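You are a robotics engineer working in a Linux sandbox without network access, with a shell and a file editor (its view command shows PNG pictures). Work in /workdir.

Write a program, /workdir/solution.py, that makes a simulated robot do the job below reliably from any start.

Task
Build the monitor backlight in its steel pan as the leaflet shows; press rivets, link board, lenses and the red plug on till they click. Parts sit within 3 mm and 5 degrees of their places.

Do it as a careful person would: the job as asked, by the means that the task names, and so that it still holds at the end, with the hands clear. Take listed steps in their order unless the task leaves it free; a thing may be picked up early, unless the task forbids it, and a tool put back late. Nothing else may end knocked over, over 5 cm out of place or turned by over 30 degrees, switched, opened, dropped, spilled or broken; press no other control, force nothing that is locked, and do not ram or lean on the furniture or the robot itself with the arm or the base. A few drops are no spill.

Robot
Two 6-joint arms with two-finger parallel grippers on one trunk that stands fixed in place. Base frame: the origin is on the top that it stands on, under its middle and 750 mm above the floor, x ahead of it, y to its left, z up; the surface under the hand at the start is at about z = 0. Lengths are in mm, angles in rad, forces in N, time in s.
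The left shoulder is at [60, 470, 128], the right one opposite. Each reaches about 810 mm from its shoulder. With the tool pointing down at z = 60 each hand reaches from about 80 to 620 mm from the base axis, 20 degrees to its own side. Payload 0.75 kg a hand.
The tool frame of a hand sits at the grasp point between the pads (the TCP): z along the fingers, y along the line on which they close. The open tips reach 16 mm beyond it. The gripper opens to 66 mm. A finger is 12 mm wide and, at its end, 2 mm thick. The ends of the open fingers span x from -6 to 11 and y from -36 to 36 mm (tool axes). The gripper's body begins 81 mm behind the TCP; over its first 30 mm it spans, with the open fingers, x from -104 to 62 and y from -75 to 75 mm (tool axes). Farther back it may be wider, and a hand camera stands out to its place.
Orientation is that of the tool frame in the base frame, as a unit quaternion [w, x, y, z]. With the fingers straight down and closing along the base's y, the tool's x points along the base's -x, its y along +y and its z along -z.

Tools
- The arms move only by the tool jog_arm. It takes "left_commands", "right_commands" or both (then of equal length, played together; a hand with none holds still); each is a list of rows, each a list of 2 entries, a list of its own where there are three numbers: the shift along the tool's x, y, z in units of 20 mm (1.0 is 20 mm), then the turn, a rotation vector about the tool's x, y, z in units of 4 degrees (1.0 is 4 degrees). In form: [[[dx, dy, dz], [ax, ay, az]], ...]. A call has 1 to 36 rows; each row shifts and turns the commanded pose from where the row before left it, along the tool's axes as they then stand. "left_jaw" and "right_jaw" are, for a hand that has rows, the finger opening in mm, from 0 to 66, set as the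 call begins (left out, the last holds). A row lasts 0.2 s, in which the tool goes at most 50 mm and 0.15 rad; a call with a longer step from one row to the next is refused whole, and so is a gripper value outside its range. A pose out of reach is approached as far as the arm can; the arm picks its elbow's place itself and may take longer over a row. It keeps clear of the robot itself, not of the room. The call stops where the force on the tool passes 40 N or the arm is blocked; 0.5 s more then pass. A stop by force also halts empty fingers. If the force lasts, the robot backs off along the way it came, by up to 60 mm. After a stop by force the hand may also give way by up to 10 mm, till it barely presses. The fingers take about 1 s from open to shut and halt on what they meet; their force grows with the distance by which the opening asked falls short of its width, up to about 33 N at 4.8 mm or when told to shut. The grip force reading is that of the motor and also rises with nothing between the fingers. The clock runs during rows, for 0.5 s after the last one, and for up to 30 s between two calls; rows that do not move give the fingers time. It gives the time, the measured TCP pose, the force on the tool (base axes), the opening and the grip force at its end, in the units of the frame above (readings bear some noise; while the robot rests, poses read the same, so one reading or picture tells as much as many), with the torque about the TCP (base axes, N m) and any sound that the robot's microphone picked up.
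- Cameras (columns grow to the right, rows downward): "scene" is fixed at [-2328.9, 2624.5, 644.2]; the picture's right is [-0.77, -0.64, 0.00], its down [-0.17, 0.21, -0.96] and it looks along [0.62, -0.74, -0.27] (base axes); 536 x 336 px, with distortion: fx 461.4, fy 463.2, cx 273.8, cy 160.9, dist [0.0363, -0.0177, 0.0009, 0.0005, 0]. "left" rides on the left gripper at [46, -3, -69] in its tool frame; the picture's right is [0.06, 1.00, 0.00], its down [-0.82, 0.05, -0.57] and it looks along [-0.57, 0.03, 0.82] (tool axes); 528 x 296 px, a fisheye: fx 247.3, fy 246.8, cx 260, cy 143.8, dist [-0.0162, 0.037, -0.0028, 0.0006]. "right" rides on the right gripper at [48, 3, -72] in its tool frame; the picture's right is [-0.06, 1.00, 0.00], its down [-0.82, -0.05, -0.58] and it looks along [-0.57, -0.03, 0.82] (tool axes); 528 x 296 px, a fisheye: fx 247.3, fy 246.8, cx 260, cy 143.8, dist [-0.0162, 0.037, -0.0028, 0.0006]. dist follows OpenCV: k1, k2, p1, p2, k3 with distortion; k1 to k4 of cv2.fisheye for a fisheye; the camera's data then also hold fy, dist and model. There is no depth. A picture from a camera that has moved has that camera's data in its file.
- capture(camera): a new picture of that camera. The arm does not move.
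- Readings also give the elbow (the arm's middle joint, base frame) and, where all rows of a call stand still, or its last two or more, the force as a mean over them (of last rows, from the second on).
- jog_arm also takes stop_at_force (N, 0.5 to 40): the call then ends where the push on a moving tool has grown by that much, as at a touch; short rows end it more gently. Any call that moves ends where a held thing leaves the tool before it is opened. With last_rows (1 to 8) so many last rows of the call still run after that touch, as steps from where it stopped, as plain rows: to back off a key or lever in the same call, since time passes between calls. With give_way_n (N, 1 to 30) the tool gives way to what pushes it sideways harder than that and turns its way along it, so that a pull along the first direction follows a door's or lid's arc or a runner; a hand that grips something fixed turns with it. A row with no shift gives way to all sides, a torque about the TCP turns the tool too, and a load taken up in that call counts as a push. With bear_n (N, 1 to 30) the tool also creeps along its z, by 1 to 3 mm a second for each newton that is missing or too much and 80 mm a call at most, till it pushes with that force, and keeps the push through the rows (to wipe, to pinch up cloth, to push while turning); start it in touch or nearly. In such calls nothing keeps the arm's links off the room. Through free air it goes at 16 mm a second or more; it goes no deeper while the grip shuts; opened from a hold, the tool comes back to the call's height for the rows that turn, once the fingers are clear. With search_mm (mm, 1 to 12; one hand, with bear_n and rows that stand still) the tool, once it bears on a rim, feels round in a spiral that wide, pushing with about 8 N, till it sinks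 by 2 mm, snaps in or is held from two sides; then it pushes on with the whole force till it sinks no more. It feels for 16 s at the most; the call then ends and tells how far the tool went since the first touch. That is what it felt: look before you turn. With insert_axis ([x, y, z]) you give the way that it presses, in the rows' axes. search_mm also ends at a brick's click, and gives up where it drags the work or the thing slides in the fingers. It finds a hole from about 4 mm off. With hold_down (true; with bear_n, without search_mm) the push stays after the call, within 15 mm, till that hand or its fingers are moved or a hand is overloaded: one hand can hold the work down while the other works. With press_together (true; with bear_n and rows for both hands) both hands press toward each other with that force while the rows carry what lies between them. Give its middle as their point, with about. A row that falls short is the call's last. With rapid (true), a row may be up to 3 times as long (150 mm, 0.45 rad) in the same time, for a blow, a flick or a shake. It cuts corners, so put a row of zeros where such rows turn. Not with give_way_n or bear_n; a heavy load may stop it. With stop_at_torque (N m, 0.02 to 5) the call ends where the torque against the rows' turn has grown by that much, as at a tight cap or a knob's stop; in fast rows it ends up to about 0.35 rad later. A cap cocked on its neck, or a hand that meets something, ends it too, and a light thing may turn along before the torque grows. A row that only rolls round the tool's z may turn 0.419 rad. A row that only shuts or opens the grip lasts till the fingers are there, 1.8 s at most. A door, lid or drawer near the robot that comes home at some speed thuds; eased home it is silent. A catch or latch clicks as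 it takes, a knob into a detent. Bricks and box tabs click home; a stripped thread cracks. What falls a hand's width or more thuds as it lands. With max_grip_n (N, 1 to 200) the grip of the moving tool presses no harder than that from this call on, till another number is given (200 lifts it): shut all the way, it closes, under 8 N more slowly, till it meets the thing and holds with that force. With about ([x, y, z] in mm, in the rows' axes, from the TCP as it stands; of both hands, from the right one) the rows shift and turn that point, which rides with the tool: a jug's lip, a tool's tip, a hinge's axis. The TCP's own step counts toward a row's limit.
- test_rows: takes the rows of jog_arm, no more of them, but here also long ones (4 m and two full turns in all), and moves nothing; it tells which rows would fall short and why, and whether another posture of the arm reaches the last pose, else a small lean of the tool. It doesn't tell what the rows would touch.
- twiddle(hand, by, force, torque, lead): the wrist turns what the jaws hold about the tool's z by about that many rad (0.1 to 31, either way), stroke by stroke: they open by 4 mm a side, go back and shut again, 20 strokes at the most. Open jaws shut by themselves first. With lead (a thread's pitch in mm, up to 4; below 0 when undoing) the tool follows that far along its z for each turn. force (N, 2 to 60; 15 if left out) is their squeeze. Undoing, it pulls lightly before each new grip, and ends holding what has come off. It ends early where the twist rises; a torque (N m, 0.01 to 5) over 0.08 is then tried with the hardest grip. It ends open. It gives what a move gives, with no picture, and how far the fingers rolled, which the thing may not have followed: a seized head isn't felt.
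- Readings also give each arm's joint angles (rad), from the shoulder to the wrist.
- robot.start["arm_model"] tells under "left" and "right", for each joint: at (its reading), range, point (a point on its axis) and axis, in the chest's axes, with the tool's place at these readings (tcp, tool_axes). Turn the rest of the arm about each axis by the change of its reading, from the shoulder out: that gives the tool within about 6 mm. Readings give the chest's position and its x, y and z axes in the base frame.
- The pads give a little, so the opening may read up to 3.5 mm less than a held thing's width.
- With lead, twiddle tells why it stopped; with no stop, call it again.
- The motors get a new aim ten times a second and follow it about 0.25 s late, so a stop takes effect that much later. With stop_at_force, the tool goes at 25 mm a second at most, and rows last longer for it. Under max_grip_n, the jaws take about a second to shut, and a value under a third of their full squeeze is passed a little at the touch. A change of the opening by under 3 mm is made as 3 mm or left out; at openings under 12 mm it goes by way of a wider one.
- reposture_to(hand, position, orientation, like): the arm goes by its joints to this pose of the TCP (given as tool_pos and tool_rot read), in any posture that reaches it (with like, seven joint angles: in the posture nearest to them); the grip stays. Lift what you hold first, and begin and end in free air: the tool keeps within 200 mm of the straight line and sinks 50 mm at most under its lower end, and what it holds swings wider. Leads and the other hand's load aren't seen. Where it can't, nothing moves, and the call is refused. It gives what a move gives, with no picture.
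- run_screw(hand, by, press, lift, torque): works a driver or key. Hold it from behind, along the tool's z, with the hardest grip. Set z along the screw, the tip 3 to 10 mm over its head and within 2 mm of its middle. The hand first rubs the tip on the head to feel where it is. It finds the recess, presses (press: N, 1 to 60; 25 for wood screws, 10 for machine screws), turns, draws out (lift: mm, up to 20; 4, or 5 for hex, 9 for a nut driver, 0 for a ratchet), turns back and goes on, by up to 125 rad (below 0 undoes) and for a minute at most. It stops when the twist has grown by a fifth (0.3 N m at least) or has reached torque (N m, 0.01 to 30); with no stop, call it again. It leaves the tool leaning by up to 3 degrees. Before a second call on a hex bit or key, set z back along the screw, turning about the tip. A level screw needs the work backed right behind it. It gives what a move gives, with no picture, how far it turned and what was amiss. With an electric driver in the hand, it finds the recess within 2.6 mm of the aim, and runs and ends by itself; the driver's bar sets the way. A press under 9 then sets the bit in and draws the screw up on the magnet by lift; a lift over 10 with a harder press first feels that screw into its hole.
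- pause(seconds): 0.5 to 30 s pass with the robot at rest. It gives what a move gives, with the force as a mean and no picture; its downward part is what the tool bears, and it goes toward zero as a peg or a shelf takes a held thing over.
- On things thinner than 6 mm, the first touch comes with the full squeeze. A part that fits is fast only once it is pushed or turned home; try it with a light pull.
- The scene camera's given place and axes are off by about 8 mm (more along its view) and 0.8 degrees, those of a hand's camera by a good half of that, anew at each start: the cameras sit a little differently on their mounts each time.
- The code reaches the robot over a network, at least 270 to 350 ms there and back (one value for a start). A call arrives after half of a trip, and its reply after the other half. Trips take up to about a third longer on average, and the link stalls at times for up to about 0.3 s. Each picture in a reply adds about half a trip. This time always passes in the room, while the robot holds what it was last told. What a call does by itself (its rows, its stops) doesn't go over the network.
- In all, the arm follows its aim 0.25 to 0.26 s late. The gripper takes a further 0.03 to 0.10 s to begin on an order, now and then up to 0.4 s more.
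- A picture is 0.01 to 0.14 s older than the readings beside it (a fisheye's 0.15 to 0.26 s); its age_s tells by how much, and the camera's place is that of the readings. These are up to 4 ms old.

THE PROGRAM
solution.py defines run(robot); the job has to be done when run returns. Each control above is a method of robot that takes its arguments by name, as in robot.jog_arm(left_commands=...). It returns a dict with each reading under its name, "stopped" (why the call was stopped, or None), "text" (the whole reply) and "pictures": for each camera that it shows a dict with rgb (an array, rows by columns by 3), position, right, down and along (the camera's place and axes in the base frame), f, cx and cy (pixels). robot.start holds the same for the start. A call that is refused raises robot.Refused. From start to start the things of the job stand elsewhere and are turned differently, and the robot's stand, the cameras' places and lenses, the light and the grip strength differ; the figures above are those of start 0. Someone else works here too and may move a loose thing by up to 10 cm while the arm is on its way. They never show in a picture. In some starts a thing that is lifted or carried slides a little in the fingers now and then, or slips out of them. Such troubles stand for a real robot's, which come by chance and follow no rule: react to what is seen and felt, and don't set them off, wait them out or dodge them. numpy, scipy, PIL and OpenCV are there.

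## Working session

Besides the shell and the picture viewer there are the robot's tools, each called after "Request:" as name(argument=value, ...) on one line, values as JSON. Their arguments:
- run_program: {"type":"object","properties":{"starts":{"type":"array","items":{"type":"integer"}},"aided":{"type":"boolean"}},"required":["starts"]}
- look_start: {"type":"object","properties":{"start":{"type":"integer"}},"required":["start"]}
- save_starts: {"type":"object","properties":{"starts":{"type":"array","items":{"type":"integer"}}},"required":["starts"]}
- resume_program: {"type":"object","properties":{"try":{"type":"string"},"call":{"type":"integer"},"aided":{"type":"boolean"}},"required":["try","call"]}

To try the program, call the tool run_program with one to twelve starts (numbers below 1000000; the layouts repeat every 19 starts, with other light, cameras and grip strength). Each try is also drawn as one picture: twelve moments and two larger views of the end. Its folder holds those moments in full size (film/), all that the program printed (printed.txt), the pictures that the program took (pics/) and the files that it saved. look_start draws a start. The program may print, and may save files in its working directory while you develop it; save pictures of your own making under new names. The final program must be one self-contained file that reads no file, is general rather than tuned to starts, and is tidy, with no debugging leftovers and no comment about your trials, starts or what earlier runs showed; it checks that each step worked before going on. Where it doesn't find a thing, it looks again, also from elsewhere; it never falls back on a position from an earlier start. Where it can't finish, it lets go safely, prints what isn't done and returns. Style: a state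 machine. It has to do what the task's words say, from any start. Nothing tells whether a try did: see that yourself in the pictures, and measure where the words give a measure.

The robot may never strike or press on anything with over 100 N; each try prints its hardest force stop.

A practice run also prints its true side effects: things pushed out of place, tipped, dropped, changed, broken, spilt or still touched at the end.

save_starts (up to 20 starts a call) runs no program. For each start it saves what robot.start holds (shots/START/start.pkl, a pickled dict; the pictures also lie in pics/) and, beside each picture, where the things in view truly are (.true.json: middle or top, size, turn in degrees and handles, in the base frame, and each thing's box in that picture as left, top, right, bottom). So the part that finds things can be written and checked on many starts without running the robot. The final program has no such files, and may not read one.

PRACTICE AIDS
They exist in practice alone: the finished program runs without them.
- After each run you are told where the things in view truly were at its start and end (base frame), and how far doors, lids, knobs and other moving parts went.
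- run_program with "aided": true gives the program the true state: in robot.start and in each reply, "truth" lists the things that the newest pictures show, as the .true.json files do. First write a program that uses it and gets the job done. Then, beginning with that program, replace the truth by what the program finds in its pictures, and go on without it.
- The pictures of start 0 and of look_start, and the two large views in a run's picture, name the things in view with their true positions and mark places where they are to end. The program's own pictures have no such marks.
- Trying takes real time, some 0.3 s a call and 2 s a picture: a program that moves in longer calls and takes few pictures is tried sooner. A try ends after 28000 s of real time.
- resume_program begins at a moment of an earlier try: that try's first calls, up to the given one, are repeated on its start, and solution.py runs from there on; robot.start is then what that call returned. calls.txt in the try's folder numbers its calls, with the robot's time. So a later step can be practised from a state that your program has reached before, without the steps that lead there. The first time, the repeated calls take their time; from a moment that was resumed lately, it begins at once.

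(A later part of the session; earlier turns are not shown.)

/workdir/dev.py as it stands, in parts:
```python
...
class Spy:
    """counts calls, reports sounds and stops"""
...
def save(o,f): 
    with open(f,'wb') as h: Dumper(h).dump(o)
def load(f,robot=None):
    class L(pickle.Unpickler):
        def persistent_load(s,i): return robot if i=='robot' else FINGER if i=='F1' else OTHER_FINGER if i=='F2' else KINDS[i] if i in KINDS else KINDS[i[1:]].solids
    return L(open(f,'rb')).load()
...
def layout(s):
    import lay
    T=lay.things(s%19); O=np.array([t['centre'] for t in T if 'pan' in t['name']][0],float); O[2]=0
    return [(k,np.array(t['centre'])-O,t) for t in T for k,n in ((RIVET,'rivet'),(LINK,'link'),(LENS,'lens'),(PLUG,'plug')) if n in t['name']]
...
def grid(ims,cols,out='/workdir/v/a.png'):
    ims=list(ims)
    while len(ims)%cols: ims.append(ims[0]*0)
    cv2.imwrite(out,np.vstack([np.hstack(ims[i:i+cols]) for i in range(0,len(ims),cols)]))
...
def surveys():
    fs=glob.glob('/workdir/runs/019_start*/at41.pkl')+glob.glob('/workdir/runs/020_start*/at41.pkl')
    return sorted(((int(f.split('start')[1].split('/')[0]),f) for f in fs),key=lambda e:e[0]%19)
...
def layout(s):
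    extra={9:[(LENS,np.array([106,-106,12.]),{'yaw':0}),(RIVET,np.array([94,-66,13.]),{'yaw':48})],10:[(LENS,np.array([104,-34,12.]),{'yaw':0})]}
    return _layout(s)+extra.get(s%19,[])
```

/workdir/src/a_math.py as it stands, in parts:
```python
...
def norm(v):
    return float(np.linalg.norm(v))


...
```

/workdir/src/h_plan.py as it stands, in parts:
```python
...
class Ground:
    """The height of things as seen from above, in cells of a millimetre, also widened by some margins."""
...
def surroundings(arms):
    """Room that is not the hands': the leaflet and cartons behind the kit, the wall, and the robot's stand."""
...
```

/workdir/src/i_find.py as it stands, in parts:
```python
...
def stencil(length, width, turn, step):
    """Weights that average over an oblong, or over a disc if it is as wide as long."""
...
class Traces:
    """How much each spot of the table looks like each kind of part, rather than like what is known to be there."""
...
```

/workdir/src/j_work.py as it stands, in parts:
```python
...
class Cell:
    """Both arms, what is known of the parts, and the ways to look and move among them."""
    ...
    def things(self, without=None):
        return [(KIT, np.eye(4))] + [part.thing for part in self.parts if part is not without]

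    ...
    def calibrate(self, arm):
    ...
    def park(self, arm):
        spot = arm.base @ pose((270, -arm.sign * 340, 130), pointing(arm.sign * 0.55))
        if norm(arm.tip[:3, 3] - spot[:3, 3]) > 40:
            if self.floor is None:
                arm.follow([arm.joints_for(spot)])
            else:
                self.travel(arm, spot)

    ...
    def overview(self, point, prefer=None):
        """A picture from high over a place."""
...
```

```bash
cd /workdir; cat dev.py exp.py; cat t19.py; cat lay.py; python3 lay.py
```

```text
import sys; sys.path.insert(0,'/workdir/src'); sys.path.insert(0,'/workdir')
import glob,os,importlib
globals().update({k:v for k,v in vars(importlib.import_module(os.path.basename(sorted(glob.glob('/workdir/src/[a-z]_*.py'))[-1])[:-3])).items() if not k.startswith('__')})
import pickle,time,io
np.set_printoptions(suppress=True,linewidth=190,precision=2)
KINDS={k.name:k for k in (PAN,BAR,RIVET,LINK,LENS,PLUG)}
class Spy:
    """counts calls, reports sounds and stops"""
    def __init__(s,robot,n=0): s._r=robot; s.n=n; s.start=robot.start; s.Refused=robot.Refused; s.truth=robot.start.get('truth'); s.clock=0
    def __getattr__(s,name):
        def f(**k):
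            r=getattr(s._r,name)(**k); s.n+=1
            if name!='capture': s.clock=r.get('clock')
            if r.get('truth'): s.truth=r['truth']
            ex={k:v for k,v in r.items() if not k.startswith(('left','right','chest')) and k not in('stopped','text','clock','pictures','taken','truth') and v}
            if ex or r['stopped']: print(f'   [call {s.n}]',r['stopped'] or '',ex or '')
            return r
        return f
class Dumper(pickle.Pickler):
    def persistent_id(s,o):
        if isinstance(o,Spy): return 'robot'
        if isinstance(o,Kind): return o.name
        if o is FINGER: return 'F1'
        if o is OTHER_FINGER: return 'F2'
        for k in KINDS.values():
            if o is k.solids: return 'S'+k.name
    def reducer_override(s,o):
        if type(o) is Picture:
            d=dict(vars(o)); d.pop('yuv'); d['rgb']=d['rgb'].astype(np.float16); return _pic,(),d,None,None,_setpic
        if type(o) is Ground:
            import zlib; return _ground,(zlib.compress(o.heights.tobytes(),1),)
        return NotImplemented
def _pic(): return Picture.__new__(Picture)
def _setpic(p,d): p.__dict__.update(d); p.rgb=p.rgb.astype(np.float32); p.tint(1)
def _ground(b):
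    import zlib; g=Ground(); g.heights=np.frombuffer(zlib.decompress(b),np.float32).reshape(g.SIZE).copy(); return g
def save(o,f): 
    with open(f,'wb') as h: Dumper(h).dump(o)
def load(f,robot=None):
    class L(pickle.Unpickler):
        def persistent_load(s,i): return robot if i=='robot' else FINGER if i=='F1' else OTHER_FINGER if i=='F2' else KINDS[i] if i in KINDS else KINDS[i[1:]].solids
    return L(open(f,'rb')).load()
def mark(cell,o=None):
    n=cell.link.robot.n; save(cell if o is None else o,f'at{n}.pkl'); print(f'== call {n} t={cell.link.robot.clock}')
def layout(s):
    import lay
    T=lay.things(s%19); O=np.array([t['centre'] for t in T if 'pan' in t['name']][0],float); O[2]=0
    return [(k,np.array(t['centre'])-O,t) for t in T for k,n in ((RIVET,'rivet'),(LINK,'link'),(LENS,'lens'),(PLUG,'plug')) if n in t['name']]
def show(arm,tag='',ref=None):
    t=arm.tip; print(tag,(t[:3,3]-(0 if ref is None else ref[:3,3])).round(2),'w',arm.opening,'F',arm.reading('wrist_force'))
def crop(p,centre,half=40,scale=6,gain=1.0,things=None,gamma=1.0):
    u,v=p.project(np.array(centre,float)); hx,hy=(half,half) if np.isscalar(half) else half
    M=np.array([[scale,0,(hx-u)*scale],[0,scale,(hy-v)*scale]],float)
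    im=cv2.warpAffine(p.rgb[...,::-1].copy(),M,(int(2*hx*scale),int(2*hy*scale)),flags=cv2.INTER_CUBIC)
    im=np.clip(255*(np.clip(im*gain,0,255)/255)**gamma,0,255).astype(np.uint8)
    if things:
        pts=edge_points(p,things,4/scale)[0]; eye=p.frame[:3,3]
        near=cast(eye,unit(pts-eye),list(things)+p.riders())[0]; pts=pts[near*(np.linalg.norm(pts-eye,axis=1)-.6)<1]
        for x,y in p.project(pts)@M[:,:2].T+M[:,2]:
            if 0<=x<im.shape[1]-1 and 0<=y<im.shape[0]-1: im[int(round(y)),int(round(x))]=(0,255,0)
    return im
def grid(ims,cols,out='/workdir/v/a.png'):
    ims=list(ims)
    while len(ims)%cols: ims.append(ims[0]*0)
    cv2.imwrite(out,np.vstack([np.hstack(ims[i:i+cols]) for i in range(0,len(ims),cols)]))
LOG=[]
_send=Arm.send
def _logged(s,aims,**k):
    q0,a0=s.joints,s.aim; r=_send(s,aims,**k)
    LOG.append(dict(side=s.side,q0=q0,a0=a0,aims=np.array(aims),aim=s.aim,q=s.joints,k=k,done=r,F=s.reading('wrist_force'),M=s.reading('torque'),load=s.load[0].kind.name if s.load else None,by=[f.name for f in __import__('traceback').extract_stack(limit=4)[:-1]],drag=s.drag.copy())); return r
Arm.send=_logged
def ortho(p,z,xs,ys,scale=5,gamma=.8,things=None):
    X,Y=np.meshgrid(np.arange(xs[1],xs[0],-1/scale),np.arange(ys[1],ys[0],-1/scale),indexing='ij')
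    px=p.project(np.stack([X,Y,0*X+z],-1)); im=p.sample(px,p.rgb)[...,::-1]*p.inside(px)[...,None]
    im=np.ascontiguousarray(np.clip(255*(np.clip(im,0,255)/255)**gamma,0,255).astype(np.uint8))
    for y in np.arange(np.ceil(ys[0]/10)*10,ys[1],10):
        u=int((ys[1]-y)*scale); cv2.line(im,(u,0),(u,8),(0,0,255)); cv2.putText(im,str(int(y)),(u-10,20),0,.35,(0,0,255))
    return im
def start_number(): return int(os.getcwd().split('start')[-1].split('_')[0])
def origin():
    import lay
    return np.array([t['centre'] for t in lay.things(start_number()%19) if 'pan' in t['name']][0],float)*[1,1,0]
def true_of(c,part,near=None):
    """(true middle - believed middle, true tilt, true yaw) from the newest picture's truth"""
    word={'link board':'link'}.get(part.kind.name,part.kind.name); near=part.middle if near is None else near
    T=[t for t in c.link.robot.truth or [] if word in t['name'] and 'centre' in t]
    if not T: return None
    t=min(T,key=lambda t:norm(t['centre']-origin()-near)); return t['centre']-origin()-near,t.get('tilt'),t.get('yaw')
def surveys():
    fs=glob.glob('/workdir/runs/019_start*/at41.pkl')+glob.glob('/workdir/runs/020_start*/at41.pkl')
    return sorted(((int(f.split('start')[1].split('/')[0]),f) for f in fs),key=lambda e:e[0]%19)
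_layout=layout
def layout(s):
    extra={9:[(LENS,np.array([106,-106,12.]),{'yaw':0}),(RIVET,np.array([94,-66,13.]),{'yaw':48})],10:[(LENS,np.array([104,-34,12.]),{'yaw':0})]}
    return _layout(s)+extra.get(s%19,[])
from dev import *
SPOTS=[(x,y) for x in (-120,) for y in range(-250,131,50)]+[(x,y) for x in (-60,0,60,110) for y in (-165,-210,-280)]
PICS=[]
def pick(c,m,pics=()):
    arm,part=m.arm,m.part; c.make_room(arm,m.pick)
    c.travel(arm,shifted(m.pick,24*EZ),jaw=m.opening+6,rest=1); p=c.look(arm); PICS.append(p)
    place,fit=refine(part.kind,part.place,[p],c.things(part),(1.5,1.5,.2,.01,.01,.05))
    part.place=place; tip=fit.motion@m.pick
    arm.glide(shifted(tip,1*EZ),jaw=m.opening,speed=15); e=arm.tip[:3,3]-tip[:3,3]; e2=arm.settle(tip,.8,.6)
    arm.jaws(0); off=log6(inv(arm.tip)@tip); arm.load=part,exp6(off*[1,0,1,0,1,0])@inv(m.grasp); note('pre',fit.support,fit.twist[:3],'at',e,e2,'grip',arm.opening,m.width,off[:3])
def hover(c,m,h,seat=None,off=(0,0,0)):
    arm=m.arm; c.travel(arm,shifted(m.target@inv(arm.load[1]),(h+5)*EZ),rest=1); p=c.look(arm); f=c.see_load(arm,p); PICS.append(p)
    note('load',f.support,f.count,f.twist[:3],f.twist[3:]/DEG,'w',arm.opening,'kit',p.support)
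    if seat: c.see_seat(p,seat); m.target=seat.like(m.target)
    tip=shifted(m.target@inv(arm.load[1]),off); arm.glide(shifted(tip,h*EZ)); note('hover',arm.tip[:3,3]-tip[:3,3]-h*EZ,arm.settle(shifted(tip,h*EZ),.7,.9,3)); return tip
def where(arm,m,tag):
    T=arm.tip@arm.load[1]; note(tag,T[:3,3]-m.target[:3,3],(rotvec(T@inv(m.target))/DEG).round(1),'w',arm.opening)
def release(c,m):
    arm=m.arm; arm.send([arm.relax()]); arm.jaws(m.width+9,3); m.part.place=m.target; arm.load=None
    arm.glide(shifted(arm.tip,30*EZ),jaw=m.width+9); p=c.look(arm); PICS.append(p)
    T,f=refine(m.part.kind,m.target,[p],c.things(m.part),(.7,.7,1.5,.02,.02,.02)); note('after',f.support,f.twist[:3],f.twist[3:]/DEG)
def plan(c,part,seat,**k):
    t0=time.time(); m=plan_move(c.arms,part,seat,c.ground(part),k.pop('spots',SPOTS),**k); ln=lambda t:round(np.arctan2(t[2,0],-t[2,2])/DEG)
    print(part.kind.name,m.arm.side,m.final,round(m.cost,2),'lean',ln(m.pick),ln(m.target@m.grasp),'open',m.opening,'to',m.target[:3,3],m.arm.joints_for(m.target@m.grasp),round(time.time()-t0,1)); return m
def inspect(c,k,p,arm=None,part=None):
    ps=c.close_views(p,arm); res=locate(k,guesses_for(k,p,c.floor),ps,c.things(part)); PICS.extend(ps); T=res[0][0]
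    if k is PLUG:
        red=[sum(q.sample(q.project(apply(X,[(12,0,6.3),(14,0,6.3)]))[None])[0,:,1].sum() for q in ps) for X in (T,T@turned(2,np.pi))]; note('cord',red)
        if red[1]>red[0]: T=T@turned(2,np.pi)
    return T
def install(c,part,seat,forces=(4,8,12,16,20,25,30),off=(0,0,0),**k):
    while True:
        m=plan(c,part,seat.place,**k); a=m.arm; pick(c,m)
        if m.final: break
        tip=hover(c,m,3); a.glide(tip,speed=5,free=False); where(a,m,'put'); release(c,m); part.place=inspect(c,part.kind,part.middle,a,part)
    e=part.kind.entry; tip=hover(c,m,e+2,seat,off); a.glide(shifted(tip,(e-3)*EZ),speed=3,free=False); where(a,m,'touch'); n=c.link.clicks
    for F in forces:
        a.send([a.bearing(shifted(tip,(a.tip[2,3]-tip[2,3])*EZ),-F*EZ)],speed=10); where(a,m,f'F={F}')
        if c.link.clicks>n and part.kind is not LINK: break
    release(c,m); part.seated=True
def search(arm,force,radius,m=None):
    q=arm.joints; q2=arm.joints_for(shifted(arm.tip,-2*EZ)); axis=unit((inv(arm.chain(q)[2])@arm.chain(q2)[2])[:3,3]); t0=arm.link.reply['clock']
    r=arm.link.call('jog_arm',**{f'{arm.side}_commands':[STILL]*2},bear_n=force,insert_axis=axis.tolist(),**({'search_mm':radius} if radius else {}))
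    print('   TEXT',[l[:200] for l in r['text'].split('\n') if not l.startswith(('left','right','chest'))],round(r['clock']-t0,1),arm.reading('wrist_force'))
    q=arm.joints; J=arm.slopes(q,arm.tip[:3,3]); arm.aim=arm.relax()
def install2(c,part,seat,force=22,radius=3,off=(0,0,0),**k):
    while True:
        m=plan(c,part,seat.place,**k); a=m.arm; pick(c,m)
        if m.final: break
        tip=hover(c,m,3); a.glide(tip,speed=5,free=False); where(a,m,'put'); release(c,m); part.place=inspect(c,part.kind,part.middle,a,part)
    e=part.kind.entry; tip=hover(c,m,e+2,seat,off); a.glide(shifted(tip,(e-1)*EZ),speed=3,free=False); where(a,m,'touch'); mark(c,(c,m,tip))
    search(a,force,radius); where(a,m,'search'); a.jaws(m.width+9,3); show(a,'opened'); m.part.place=m.target; a.load=None
    a.glide(shifted(a.tip,30*EZ),jaw=m.width+9,free=False); show(a,'up'); a.anchor(a.aim); show(a,'anchored'); p=c.look(a); PICS.append(p)
    T,f=refine(m.part.kind,m.target,[p],c.things(m.part),(.7,.7,1.5,.02,.02,.02)); note('after',f.support,f.twist[:3],f.twist[3:]/DEG); part.seated=True
def goto(a,q):
    tcp=a.chain(q)[2]; x,y,z,w=Rotation.from_matrix(tcp[:3,:3]).as_quat()
    a.link.call("reposture_to",hand=a.side,position=tcp[:3,3].tolist(),orientation=[w,x,y,z]); a.aim=q
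def poke(c,a,point,heading,forces,jaw=0):
    tip=pose(point,pointing(heading)); c.make_room(a,tip); c.travel(a,shifted(tip,8*EZ),jaw=jaw); a.glide(shifted(tip,-1*EZ),speed=4,free=False); show(a,'touch',tip); n=c.link.clicks; t=a.tip
    for F in forces:
        a.send([a.bearing(t,-F*EZ)],speed=10); show(a,f'F={F}',tip)
        if c.link.clicks>n: break
    a.send([a.relax()],speed=10); a.glide(shifted(tip,30*EZ),free=False); goto(a,a.aim)
from dev import *
import i_find
for S,f in surveys()[int(sys.argv[1])::2]:
    c=load(f); t0=time.time(); things=c.things(); T=Traces(c.pictures,things,c.floor); out=[]; tr=layout(S); base=Ground([(KIT,np.eye(4)),c.pan.thing])
    for k,n in ((RIVET,2),):
        P=T.peaks(k,7); row=[]
        for s,m,h in P:
            pl,fit=locate(k,guesses_for(k,m,base,h),best_views(c.pictures,m,3),things)[0]; mid=apply(pl,k.middle)
            e=min(norm(mid-p) for kk,p,_ in tr if kk is k); row.append(f"{'+' if e<2.5 else '~' if e<10 else '-'}{s*100:.0f}/{fit.support*100:.0f}/{fit.count}"+(str(m[:2].astype(int)) if e>10 and len(row)<4 else ''))
        out.append(' '.join(row))
    print(S%19,' '.join(out))
import json,glob,sys
def things(s):
    out={}
    for f in sorted(glob.glob(f'/workdir/shots/{s}/pics/*.true.json')):
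        t=json.load(open(f)); t=t.get('things',t)
        for x in t: out[(x['name'],tuple(x.get('centre',x.get('top',[0]))))]=x
    return list(out.values())
if __name__=='__main__':
  for s in range(19):
    T=things(s); O=[x for x in T if 'pan' in x['name']][0]['centre']
    def f(x): c=x['centre']; return f"({c[0]-O[0]:.0f},{c[1]-O[1]:.0f}"+(f",z{c[2]:.0f}" if c[2]<11 or c[2]>15.5 else '')+')'
    print(s,[int(v) for v in O[:2]],'L',''.join(f(x)+(f"t{x['tilt']}" if x['tilt']>2 else '') for x in T if 'lens' in x['name']),
      '\n    R',' '.join(f(x)+f"y{x['yaw']:.0f}t{x['tilt']}" for x in T if 'rivet' in x['name']),'K',' '.join(f(x)+f"y{x['yaw']:.0f}t{x['tilt']}" for x in T if 'link' in x['name']),'P',' '.join(f(x)+f"y{x['yaw']:.0f}t{x['tilt']}" for x in T if 'plug' in x['name']),'B',' '.join(f(x)+f"y{x['yaw']:.0f}" for x in T if 'bar' in x['name'] and (abs(x['yaw'])>0 or x['tilt']>0 or x['centre'][0]!=O[0])))
0 [378, -5] L (96,34)(33,-232)(17,-326,z9)t38(140,-154)(103,-326,z9)t36(166,-310,z9)t39 
    R (50,-141)y-64t91 (-20,-250,z17)y-90t0 K (-82,-280)y90t0 P (52,140)y-62t90 B 
1 [328, 45] L (-42,-170)(101,-258)(34,-329,z5)(129,74)(128,-308)(6,-289) 
    R (79,-184)y-56t91 (-16,-339,z6)y-92t91 K (-90,-225)y0t0 P (53,142)y153t90 B 
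2 [328, 45] L (-45,-152)(9,-258)(43,-267)(142,-210)(101,-275)(150,-280) 
    R (2,-163)y18t91 (-47,-375,z6)y-146t91 K (-82,-292)y-73t0 P (93,137)y131t86 B 
3 [278, -5] L (-12,-157)(154,-329,z5)(132,-287)(27,-153)(146,-231)(30,-237) 
    R (131,84)y-54t91 (-42,-378,z6)y86t91 K (-88,-283)y163t0 P (-6,59,z16)y6t90 B 
4 [328, 45] L (99,-75)(49,-314)(123,-314)(101,46)(10,-289)(72,-277) 
    R (99,-107)y-22t91 (-113,-352,z6)y-143t91 K (-90,-225)y0t0 P (53,142)y-121t90 B 
5 [278, -5] L (132,-177)(166,-231,z9)t42(41,-310)(109,-69)(117,-325,z9)t39(150,-283) 
    R (12,-157)y-2t91 (-52,-212)y-43t91 K (-83,-347,z8)y92t0 P (131,114)y-1t90 B 
6 [328, 45] L (104,-85)(170,-325,z5)(1,-224)(140,-128)(6,-312)(105,-314) 
    R (123,-201)y-80t91 (-55,-220)y25t91 K (-67,-307)y-34t0 P (125,76)y-30t90 B 
7 [328, 45] L (101,-136)(23,-327,z9)t33(94,-297)(89,142)(134,-222)(17,-260) 
    R (148,-144)y36t91 (-88,-328,z6)y170t91 K (-90,-225)y0t0 P (101,14)y9t90 B 
8 [278, 45] L (94,-13)(125,-327,z9)t31(165,-299,z9)t41(143,-52)(135,-252)(27,-290) 
    R (107,-77)y-27t91 (-15,-276)y-77t91 K (-46,-220)y-93t0 P (51,142)y-10t90 B 
9 [378, 45] L (65,-277)(65,-318)(144,-134)(25,-225)(138,-226) 
    R (-77,-202)y-72t91 K (-58,-352)y25t6 P (107,30)y-75t90 B 
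10 [328, 45] L (139,-89)(0,-304)(29,-227)(21,-266)(38,-329,z5) 
    R (139,-198)y47t91 (-86,-231)y-33t91 K (-112,-329)y-149t52 P (50,142)y-6t90 B 
11 [328, -5] L (126,-178)(51,-303)(126,-280)(63,-206)(169,-322,z5)(15,-268) 
    R (109,48)y-59t91 (-57,-256)y14t91 K (-97,-331)y135t58 P (55,139)y105t90 B 
12 [328, 45] L (13,-183)(68,-262)(143,-233)(-34,-170)(13,-234)(26,-287) 
    R (110,-181)y-39t91 (-57,-201)y42t91 K (-18,-362,z8)y-140t109 P (139,-14)y81t90 B 
13 [328, 45] L (100,6)(67,-258)(71,-312)(-17,-180)(139,-290)(13,-268) 
    R (99,-108)y-3t91 (-71,-339,z6)y88t91 K (-57,-250)y-173t0 P (49,140)y10t90 B 
14 [328, 45] L (98,4)(188,-232,z5)t180(88,-237)(40,-188)(107,-298)(11,-310) 
    R (33,-141)y-67t91 (-48,-223)y90t91 K (-84,-329)y-32t52 P (-6,59,z16)y12t90 B 
15 [328, 45] L (140,102)(158,-263)(16,-346,z5)t180(-8,-173)(23,-228)(169,-325,z5) 
    R (-71,-276)y-12t91 K (-21,-329)y-3t6 P (95,-27)y-39t87 B 
16 [328, 45] L (127,39)(37,-326,z9)t42(154,-286)(93,24)(71,-284)(139,-252) 
    R (-7,-395,z6)y-44t91 K (-71,-213)y-155t0 P (115,76)y26t90 B 
17 [378, 45] L (142,-127)(34,-326,z9)t39(121,-318)(106,-133)(154,-282)(10,-270) 
    R (141,-36)y24t91 (-40,-302)y-25t91 K (-90,-225)y0t0 P (-2,53,z16)y-74t90 B 
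18 [328, 45] L (134,45)(106,-326,z9)t35(151,-312)(-5,140)(106,-253)(153,-275) 
    R (127,-30)y-61t91 (-37,-228)y-33t91 K (-39,-311)y-1t0 P (112,77)y-49t90 B 
```

```bash
cd /workdir; cat solution.py; ls runs; cat runs/020_start19/printed.txt | head -30; cat runs/026_start1/printed.txt | head -40; du -sh runs; df -h /workdir | tail -1
```

```text
import sys,os; sys.path.insert(0,'/workdir')
from exp import *
def run(robot):
    robot=Spy(robot,236); c=load('/workdir/runs/025_start1/at236.pkl',robot); c.link.reply=robot.start; L,R=c.arms
    link=[p for p in c.parts if p.kind is LINK][0]; r=[p for p in c.parts if p.kind is PLUG][0]
    r.place=inspect(c,PLUG,r.middle,None,r); print(r.place[:3],true_of(c,r))
    install(c,r,Seat(PLUG,link,(0,0,9.8)),(3,8,14,20,26,32),spots=[(x,y) for x in (-40,0,40,105) for y in (150,175)]+[(105,y) for y in (50,90,125)]); print(true_of(c,r))
    mark(c); save(PICS,'pics.pkl')
    grid([np.clip(p.rgb[...,::-1],0,255).astype(np.uint8) for p in PICS],3)
002_start0
003_start0
004_start0
005_start0
005_start12
006_start0
007_start1
007_start4
008_start0
009_start0
010_start0
011_start0
011_start12
012_start0
013_start0
014_start0
015_start0
016_start1
017_start2
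018_start1
019_start14
019_start3
019_start9
020_start19
020_start20
020_start21
020_start23
020_start24
020_start25
020_start26
020_start27
020_start29
020_start30
020_start31
020_start32
021_start1
022_start1
023_start1
024_start1
025_start1
026_start1
5 5 r0.89 r0.90 r0.89 r0.94 r0.89 l0.92 l0.93 l0.91 84.2 150
    cord [np.float32(23.54556), np.float32(117.35348)]
[[  0.87   0.02   0.5   51.58]
 [ -0.5    0.01   0.87 138.72]
 [  0.01  -1.     0.01  13.53]] (array([-0.05,  0.73, -0.58]), 90, -164.0)
plug left True 2.03 lean -49 40 open 30.8 to [-0.07 92.19 35.09] [ 1.05  0.8   1.07 -0.3   1.88 -0.52] 0.0
    pre 0.87 [-0.05 -0.1  -0.19] at [-0.57 -1.09  0.59] [ 0.28  0.29 -0.14] grip 16.8 17.8 [-0.67  0.06  0.28]
    load 0.79 87 [ 0.17 -0.09 -0.13] [ 0.07 -2.58  0.91] w 16.8 kit 0.82
    pan 0.87 390 [ 0.01  0.05 -0.08] [-0.02  0.25  0.19]
    on 0.94 154 [-0.07 -0.03 -0.03]
    hover [0.4  2.49 0.23] [ 0.45 -0.32 -0.28]
    touch [ 0.13 -0.33  5.94] [ 0.2 -0.4 -0.2] w 16.8
    F=3 [ 0.13 -0.33  5.64] [ 0.2 -0.4 -0.2] w 16.8
    F=8 [ 0.11 -0.56  5.4 ] [ 0.1 -0.3 -0.2] w 16.8
    F=14 [-0.22 -0.64  3.77] [ 0.1 -0.  -0. ] w 16.8
   [call 255]  {'heard': 'snap'}
    F=20 [-0.22 -0.55 -0.1 ] [-0.   0.3  0.1] w 16.8
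    after 0.86 [-0.19 -0.11  0.31] [-0.67  0.31  0.43]
(array([0.13, 0.79, 0.06]), 1, -89.0)
== call 259 t=436.1
1.1G	runs
/dev/vda        252G  2.8G   79G   4% /
```

```bash
cd /workdir; cat > solution.py <<'EOF'
import sys,os; sys.path.insert(0,'/workdir')
from exp import *
def run(robot):
    robot=Spy(robot); c=Cell(robot); n=[]
    for arm in c.arms:
        n.append(c.calibrate(arm)); c.park(arm)
    c.floor=Ground([(KIT,np.eye(4))]+surroundings(c.arms)); arm=None
    for x,y in ((-50,-190),(-50,-320),(110,-320),(120,-170),(120,-20),(90,130),(0,215),(-90,0)):
        arm,p=c.overview((x,y,10),arm); c.pictures.append(p)
    print(n,robot.n,robot.clock); save(c,'at41.pkl')
EOF
python3 - <<'EOF'
import sys; sys.path.insert(0,'/workdir')
from dev import *
c=load(surveys()[0][1]); print(len(c.pictures)); 
for p in c.pictures: print(p.frame[:3,3].round(0), p.frame[:3,2].round(2), getattr(p,'support',None))
EOF
cat runs/020_start19/calls.txt | tail -32 | cut -c1-100
```

```text
18
[-128.  210.  305.] [ 0.25 -0.02 -0.97] None
[-51. 165. 269.] [ 0.09 -0.31 -0.95] None
[-102.   74.  256.] [-0.16 -0.48 -0.86] None
[-163.   55.  230.] [ 0.38  0.16 -0.91] None
[-125.  217.  215.] [ 0.55 -0.44 -0.71] None
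[-135. -190.  294.] [ 0.29 -0.07 -0.95] None
[ -63. -150.  261.] [ 0.19  0.27 -0.94] None
[-110.  -68.  252.] [-0.06  0.49 -0.87] None
[-165.  -34.  212.] [ 0.39 -0.25 -0.89] None
[-131. -201.  205.] [ 0.61  0.38 -0.69] None
[ -59. -197.  214.] [ 0.21  0.16 -0.96] 0.8933333333333333
[ -65. -322.  212.] [ 0.25  0.07 -0.97] 0.8960138648180243
[  86. -327.  211.] [ 0.34  0.07 -0.94] 0.8903345724907064
[  64. -201.  204.] [ 0.45  0.24 -0.86] 0.935
[ 41. -97. 180.] [ 0.53  0.47 -0.71] 0.885
[ 45. 170. 210.] [ 0.41 -0.29 -0.87] 0.915
[ -6. 218. 215.] [ 0.22 -0.12 -0.97] 0.9316666666666666
[-118.   53.  210.] [ 0.25 -0.44 -0.86] 0.9083333333333333
10 16.9 s capture
11 20.1 s jog_arm
12 20.4 s capture
13 30.9 s jog_arm
14 32.9 s jog_arm
15 34.0 s reposture_to
16 34.3 s capture
17 37.6 s jog_arm
18 38.0 s capture
19 40.2 s jog_arm
20 40.6 s capture
21 45.4 s jog_arm
22 45.8 s capture
23 49.0 s jog_arm
24 49.3 s capture
25 58.9 s jog_arm
26 59.2 s capture
27 61.8 s jog_arm
28 62.1 s capture
29 64.8 s jog_arm
30 65.2 s capture
31 67.7 s jog_arm
32 68.0 s capture
33 70.3 s jog_arm
34 70.7 s capture
35 74.5 s jog_arm
36 78.0 s jog_arm
37 78.4 s capture
38 80.7 s jog_arm
39 81.1 s capture
40 84.2 s jog_arm
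41 84.6 s capture
```

Request:
run_program(starts=[34,35,36,37], aided=true)

```text
start 34: the program ran to its end; ended at 79 s after 41 calls; force stops 0; side effects: none; picture: runs/027_start34/film.png
truly, at the start (base frame, mm): white light bar middle [328.0, 230.0, 19.0], turned 0.0 degrees; white light bar middle [328.0, 295.0, 19.0], turned 0.0 degrees; round lens middle [468.0, 147.0, 12.0], turned -100.0 degrees; round lens middle [486.0, -218.0, 12.0], turned 42.0 degrees; round lens middle [344.0, -301.0, 5.0], turned -106.0 degrees; black push rivet middle [469.0, -73.0, 13.0], turned 13.0 degrees; round lens middle [320.0, -128.0, 12.0], turned 140.0 degrees; round lens middle [351.0, -183.0, 12.0], turned 93.0 degrees; round lens middle [497.0, -280.0, 5.0], turned -17.0 degrees; black push rivet middle [257.0, -231.0, 13.0], turned -12.0 degrees; green link board middle [307.0, -284.0, 12.0], turned -3.0 degrees; red power plug middle [423.0, 18.0, 14.0], turned -39.0 degrees; red power lead middle [425.0, 80.0, 27.0]; steel backlight pan middle [328.0, 45.0, 17.0], turned -90.0 degrees; black kit board middle [328.0, 45.0, 8.0], turned -90.0 degrees; leaflet middle [599.0, 65.0, 133.0], turned -90.0 degrees
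truly, at the end (base frame, mm): white light bar middle [328.0, 230.0, 19.0], turned 0.0 degrees; white light bar middle [328.0, 295.0, 19.0], turned 0.0 degrees; round lens middle [468.0, 147.0, 12.0], turned -100.0 degrees; round lens middle [486.0, -218.0, 12.0], turned 42.0 degrees; round lens middle [344.0, -301.0, 5.0], turned -106.0 degrees; black push rivet middle [469.0, -73.0, 13.0], turned 13.0 degrees; round lens middle [320.0, -128.0, 12.0], turned 140.0 degrees; round lens middle [351.0, -183.0, 12.0], turned 93.0 degrees; round lens middle [497.0, -280.0, 5.0], turned -17.0 degrees; black push rivet middle [257.0, -231.0, 13.0], turned -12.0 degrees; green link board middle [307.0, -284.0, 12.0], turned -3.0 degrees; red power plug middle [423.0, 18.0, 14.0], turned -39.0 degrees; steel backlight pan middle [328.0, 45.0, 17.0], turned -90.0 degrees; black kit board middle [328.0, 45.0, 8.0], turned -90.0 degrees; red power lead middle [425.0, 80.0, 27.0]; spares box lid flap middle [227.0, 95.0, -218.0], turned to 0.0 degrees (shut 90.0, open 0.0)
truly, parts that move: spares box lid turns from 90 (shut) to 0 (open) degrees: -0 at the start, -0 to -0 on the way, -0 at the end; spares box lid flap turns from 90 (shut) to 0 (open) degrees: 0 at the start, 0 to 0 on the way, 0 at the end
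[5, 5] 41 78.7

start 35: the program ran to its end; ended at 78 s after 41 calls; force stops 0; side effects: none; picture: runs/027_start35/film.png
truly, at the start (base frame, mm): white light bar middle [328.0, 230.0, 19.0], turned 0.0 degrees; white light bar middle [328.0, 295.0, 19.0], turned 0.0 degrees; round lens middle [455.0, 84.0, 12.0], turned 102.0 degrees; round lens middle [365.0, -281.0, 9.0], turned 22.0 degrees; round lens middle [482.0, -241.0, 12.0], turned 169.0 degrees; black push rivet middle [423.0, -57.0, 13.0], turned -9.0 degrees; round lens middle [421.0, 69.0, 12.0], turned 95.0 degrees; round lens middle [399.0, -239.0, 12.0], turned -72.0 degrees; round lens middle [467.0, -207.0, 12.0], turned -84.0 degrees; black push rivet middle [321.0, -350.0, 6.0], turned -44.0 degrees; green link board middle [257.0, -168.0, 15.0], turned -155.0 degrees; red power plug middle [443.0, 121.0, 13.0], turned 26.0 degrees; red power lead middle [414.0, 138.0, 23.0]; steel backlight pan middle [328.0, 45.0, 17.0], turned -90.0 degrees; black kit board middle [328.0, 45.0, 8.0], turned -90.0 degrees; leaflet middle [596.0, 45.0, 133.0], turned -90.0 degrees
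truly, at the end (base frame, mm): white light bar middle [328.0, 230.0, 19.0], turned 0.0 degrees; white light bar middle [328.0, 295.0, 19.0], turned 0.0 degrees; round lens middle [365.0, -281.0, 9.0], turned 22.0 degrees; round lens middle [482.0, -241.0, 12.0], turned 169.0 degrees; black push rivet middle [423.0, -57.0, 13.0], turned -9.0 degrees; round lens middle [399.0, -239.0, 12.0], turned -72.0 degrees; round lens middle [467.0, -207.0, 12.0], turned -84.0 degrees; black push rivet middle [321.0, -350.0, 6.0], turned -44.0 degrees; green link board middle [257.0, -168.0, 15.0], turned -155.0 degrees; red power plug middle [443.0, 121.0, 13.0], turned 26.0 degrees; steel backlight pan middle [328.0, 45.0, 17.0], turned -90.0 degrees; black kit board middle [328.0, 45.0, 8.0], turned -90.0 degrees; red power lead middle [414.0, 138.0, 23.0]; leaflet middle [596.0, 45.0, 133.0], turned -90.0 degrees; spares box lid flap middle [227.0, 95.0, -218.0], turned to 0.0 degrees (shut 90.0, open 0.0); spares box lid middle [311.0, 95.0, -218.0], turned to -0.0 degrees (shut 90.0, open 0.0)
truly, parts that move: spares box lid flap turns from 90 (shut) to 0 (open) degrees: 0 at the start, 0 to 0 on the way, 0 at the end; spares box lid turns from 90 (shut) to 0 (open) degrees: -0 at the start, -0 to -0 on the way, -0 at the end
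[5, 5] 41 77.4

start 36: the program ran to its end; ended at 77 s after 41 calls; force stops 0; side effects: none; picture: runs/027_start36/film.png
truly, at the start (base frame, mm): white light bar middle [378.0, 230.0, 19.0], turned 0.0 degrees; white light bar middle [378.0, 295.0, 19.0], turned 0.0 degrees; round lens middle [412.0, -281.0, 9.0], turned -177.0 degrees; round lens middle [499.0, -273.0, 12.0], turned 50.0 degrees; black push rivet middle [519.0, 9.0, 13.0], turned 24.0 degrees; round lens middle [532.0, -237.0, 12.0], turned -106.0 degrees; round lens middle [388.0, -225.0, 12.0], turned 36.0 degrees; black push rivet middle [338.0, -257.0, 13.0], turned -25.0 degrees; green link board middle [288.0, -180.0, 15.0], turned 0.0 degrees; red power plug middle [376.0, 98.0, 16.0], turned -74.0 degrees; red power lead middle [414.0, 81.0, 18.0]; steel backlight pan middle [378.0, 45.0, 17.0], turned -90.0 degrees; black kit board middle [378.0, 45.0, 8.0], turned -90.0 degrees; leaflet middle [650.0, 67.0, 133.0], turned -91.0 degrees; feet carton middle [688.0, -385.0, 25.0], turned -83.0 degrees; yellow cloth middle [404.0, 472.0, 22.0], its own corners [[294.0, 441.0, 1.0], [418.0, 435.0, 1.0], [448.0, 552.0, 1.0], [375.0, 418.0, 22.0]], 18% lying open
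truly, at the end (base frame, mm): white light bar middle [378.0, 230.0, 19.0], turned 0.0 degrees; white light bar middle [378.0, 295.0, 19.0], turned 0.0 degrees; round lens middle [520.0, -82.0, 12.0], turned 180.0 degrees; round lens middle [412.0, -281.0, 9.0], turned -177.0 degrees; round lens middle [499.0, -273.0, 12.0], turned 50.0 degrees; black push rivet middle [519.0, 9.0, 13.0], turned 24.0 degrees; round lens middle [484.0, -88.0, 12.0], turned 61.0 degrees; round lens middle [532.0, -237.0, 12.0], turned -106.0 degrees; round lens middle [388.0, -225.0, 12.0], turned 36.0 degrees; black push rivet middle [338.0, -257.0, 13.0], turned -25.0 degrees; green link board middle [288.0, -180.0, 15.0], turned 0.0 degrees; red power plug middle [376.0, 98.0, 16.0], turned -74.0 degrees; steel backlight pan middle [378.0, 45.0, 17.0], turned -90.0 degrees; black kit board middle [378.0, 45.0, 8.0], turned -90.0 degrees; red power lead middle [414.0, 81.0, 18.0]; leaflet middle [650.0, 67.0, 133.0], turned -91.0 degrees
[5, 5] 41 76.6

start 37: the program ran to its end; ended at 77 s after 41 calls; force stops 0; side effects: none; picture: runs/027_start37/film.png
truly, at the start (base frame, mm): white light bar middle [328.0, 230.0, 19.0], turned 0.0 degrees; white light bar middle [328.0, 295.0, 19.0], turned 0.0 degrees; round lens middle [462.0, 90.0, 12.0], turned -1.0 degrees; round lens middle [434.0, -281.0, 9.0], turned 150.0 degrees; round lens middle [479.0, -267.0, 12.0], turned -57.0 degrees; black push rivet middle [455.0, 15.0, 13.0], turned -61.0 degrees; round lens middle [323.0, 185.0, 12.0], turned 135.0 degrees; round lens middle [434.0, -208.0, 12.0], turned -138.0 degrees; round lens middle [481.0, -230.0, 12.0], turned 33.0 degrees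; black push rivet middle [291.0, -183.0, 13.0], turned -33.0 degrees; green link board middle [289.0, -266.0, 15.0], turned -1.0 degrees; red power plug middle [440.0, 122.0, 13.0], turned -49.0 degrees; red power lead middle [431.0, 150.0, 14.0]; steel backlight pan middle [328.0, 45.0, 17.0], turned -90.0 degrees; black kit board middle [328.0, 45.0, 8.0], turned -90.0 degrees; leaflet middle [596.0, 45.0, 133.0], turned -90.0 degrees
truly, at the end (base frame, mm): white light bar middle [328.0, 230.0, 19.0], turned 0.0 degrees; white light bar middle [328.0, 295.0, 19.0], turned 0.0 degrees; round lens middle [462.0, 90.0, 12.0], turned -1.0 degrees; round lens middle [434.0, -281.0, 9.0], turned 150.0 degrees; round lens middle [479.0, -267.0, 12.0], turned -57.0 degrees; round lens middle [323.0, 185.0, 12.0], turned 135.0 degrees; round lens middle [434.0, -208.0, 12.0], turned -138.0 degrees; round lens middle [481.0, -230.0, 12.0], turned 33.0 degrees; black push rivet middle [291.0, -183.0, 13.0], turned -33.0 degrees; green link board middle [289.0, -266.0, 15.0], turned -1.0 degrees; red power plug middle [440.0, 122.0, 13.0], turned -49.0 degrees; steel backlight pan middle [328.0, 45.0, 17.0], turned -90.0 degrees; black kit board middle [328.0, 45.0, 8.0], turned -90.0 degrees; red power lead middle [431.0, 150.0, 14.0]; leaflet middle [596.0, 45.0, 133.0], turned -90.0 degrees; feet carton middle [638.0, -385.0, 25.0], turned -83.0 degrees
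[5, 5] 41 76.7
```

```bash
cd /workdir; python3 - <<'EOF'
import re
s=open('dev.py').read()
s=s.replace("glob.glob('/workdir/runs/020_start*/at41.pkl')","glob.glob('/workdir/runs/020_start*/at41.pkl')+glob.glob('/workdir/runs/027_start*/at41.pkl')")
s=s.replace("10:[(LENS,np.array([104,-34,12.]),{'yaw':0})]}","10:[(LENS,np.array([104,-34,12.]),{'yaw':0})],15:[(RIVET,np.array([141,-118,13.]),{'yaw':13})],16:[(RIVET,np.array([95,-102,13.]),{'yaw':-9})]}")
open('dev.py','w').write(s)
EOF
cat > t21.py <<'EOF'
from dev import *
out={}
for S,f in surveys()[int(sys.argv[1])::2]:
    c=load(f); things=c.things(); T=Traces(c.pictures,things,c.floor); 
    out[S%19]=(T.votes[RIVET]/(T.weight+.1),T.weight,T.points)
pickle.dump(out,open(f'/tmp/riv{sys.argv[1]}.pkl','wb'))
EOF
(python3 t21.py 0 & python3 t21.py 1; wait); python3 - <<'EOF'
import sys; sys.path.insert(0,'/workdir')
from dev import *
o={**pickle.load(open('/tmp/riv0.pkl','rb')),**pickle.load(open('/tmp/riv1.pkl','rb'))}
ims=[]
for s in (0,5,8,12,15,18):
    sh,w,p=o[s]; im=cv2.cvtColor(np.uint8(np.clip(sh,0,1)*255),cv2.COLOR_GRAY2BGR); im[w<0.3,0]=90
    im=cv2.resize(im,None,fx=1.6,fy=1.6)
    for k,m,_ in layout(s):
        if k is RIVET: cv2.circle(im,(int((m[1]+530)/2*1.6),int((m[0]+250)/2*1.6)),12,(0,0,255))
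    ims.append(im)
grid(ims,2)
EOF
```

```text
(no output)
```

View /workdir/v/a.png

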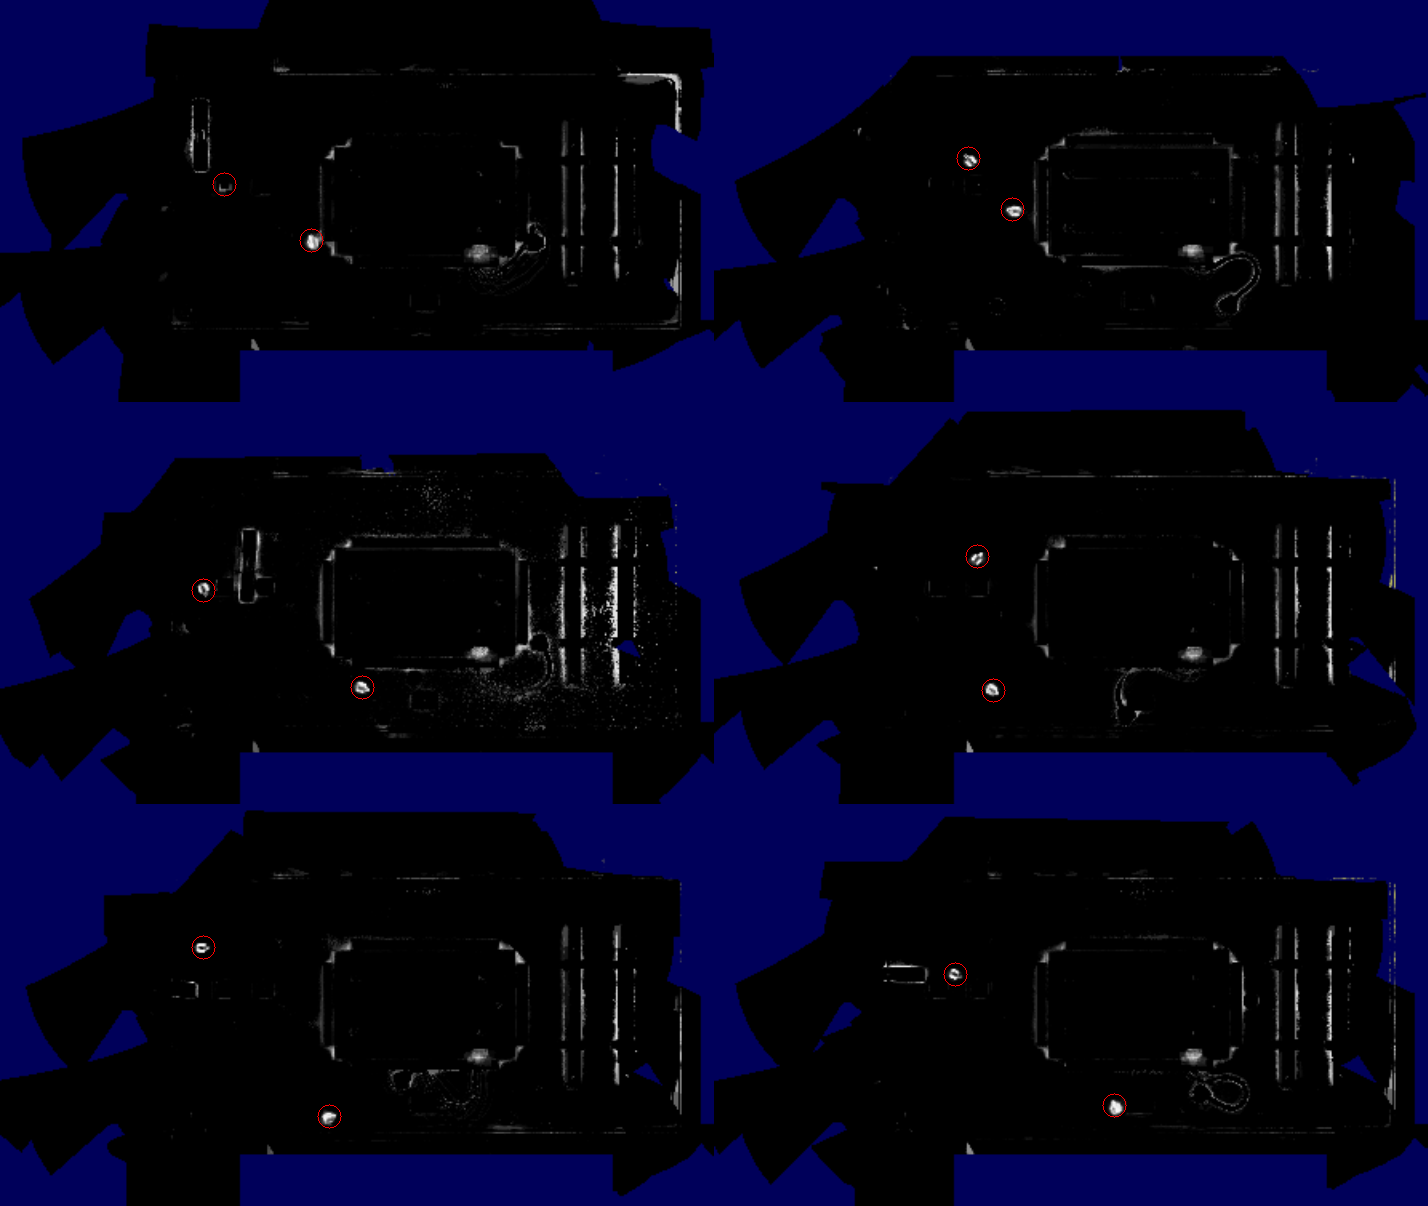

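```bash
cd /workdir; python3 - <<'EOF'
import sys; sys.path.insert(0,'/workdir')
from dev import *
o={**pickle.load(open('/tmp/riv0.pkl','rb')),**pickle.load(open('/tmp/riv1.pkl','rb'))}
ring=stencil(34,34,0,2.); inner=stencil(20,20,0,2.); inner=np.pad(inner,(len(ring)-len(inner))//2); ring=np.clip(ring/ring.max()-inner/inner.max(),0,1); ring/=ring.sum()
for s in sorted(o):
    sh,w,p=o[s]; sc=cv2.filter2D(sh,-1,stencil(11,11,0,2.))-2*cv2.filter2D(sh,-1,ring); row=[]
    sc[np.linalg.norm(p[...,:2]-(62,70),axis=-1)<16]=0
    for i in range(5):
        c=np.unravel_index(sc.argmax(),sc.shape); e=min(norm((p[c]-m)[:2]) for k,m,_ in layout(s) if k is RIVET)
        row.append(f"{'+' if e<6 else '-'}{sc[c]*100:.0f}"+(str(p[c][:2].astype(int)) if e>6 and i<3 else '')); sc[np.linalg.norm(p-p[c],axis=-1)<13]=0
    print(s,*row)
EOF
```

```text
0 +70 -39[-94 316] -39[104 312] -37 -35
1 +84 +63 -37[ 182 -212] -36 -35
2 +88 +66 -33[ 88 316] -33 -33
3 +87 +85 -38[ 62 238] -35 -32
4 +84 +79 -36[ 182 -212] -36 -33
5 +69 +65 -43[ 62 238] -38 -32
6 +73 +69 -38[  58 -116] -38 -38
7 +83 +68 -39[-152  312] -37 -35
8 +66 +58 -47[ 66 238] -47 -38
9 +80 +66 -39[ 38 238] -38 -37
10 +91 +61 -41[ 182 -212] -40 -39
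11 +68 +59 -39[ 58 118] -36 -35
12 +73 +59 -38[ 182 -212] -35 -34
13 +85 +82 -45[-154  310] -39 -38
14 +61 +61 -43[-58 118] -36 -33
15 +76 +64 -48[-56 118] -33 -31
16 +84 +81 -40[ 62 238] -38 -38
17 +65 +61 -48[-152  312] -40 -31
18 +84 +60 -37[ 182 -212] -35 -34
```

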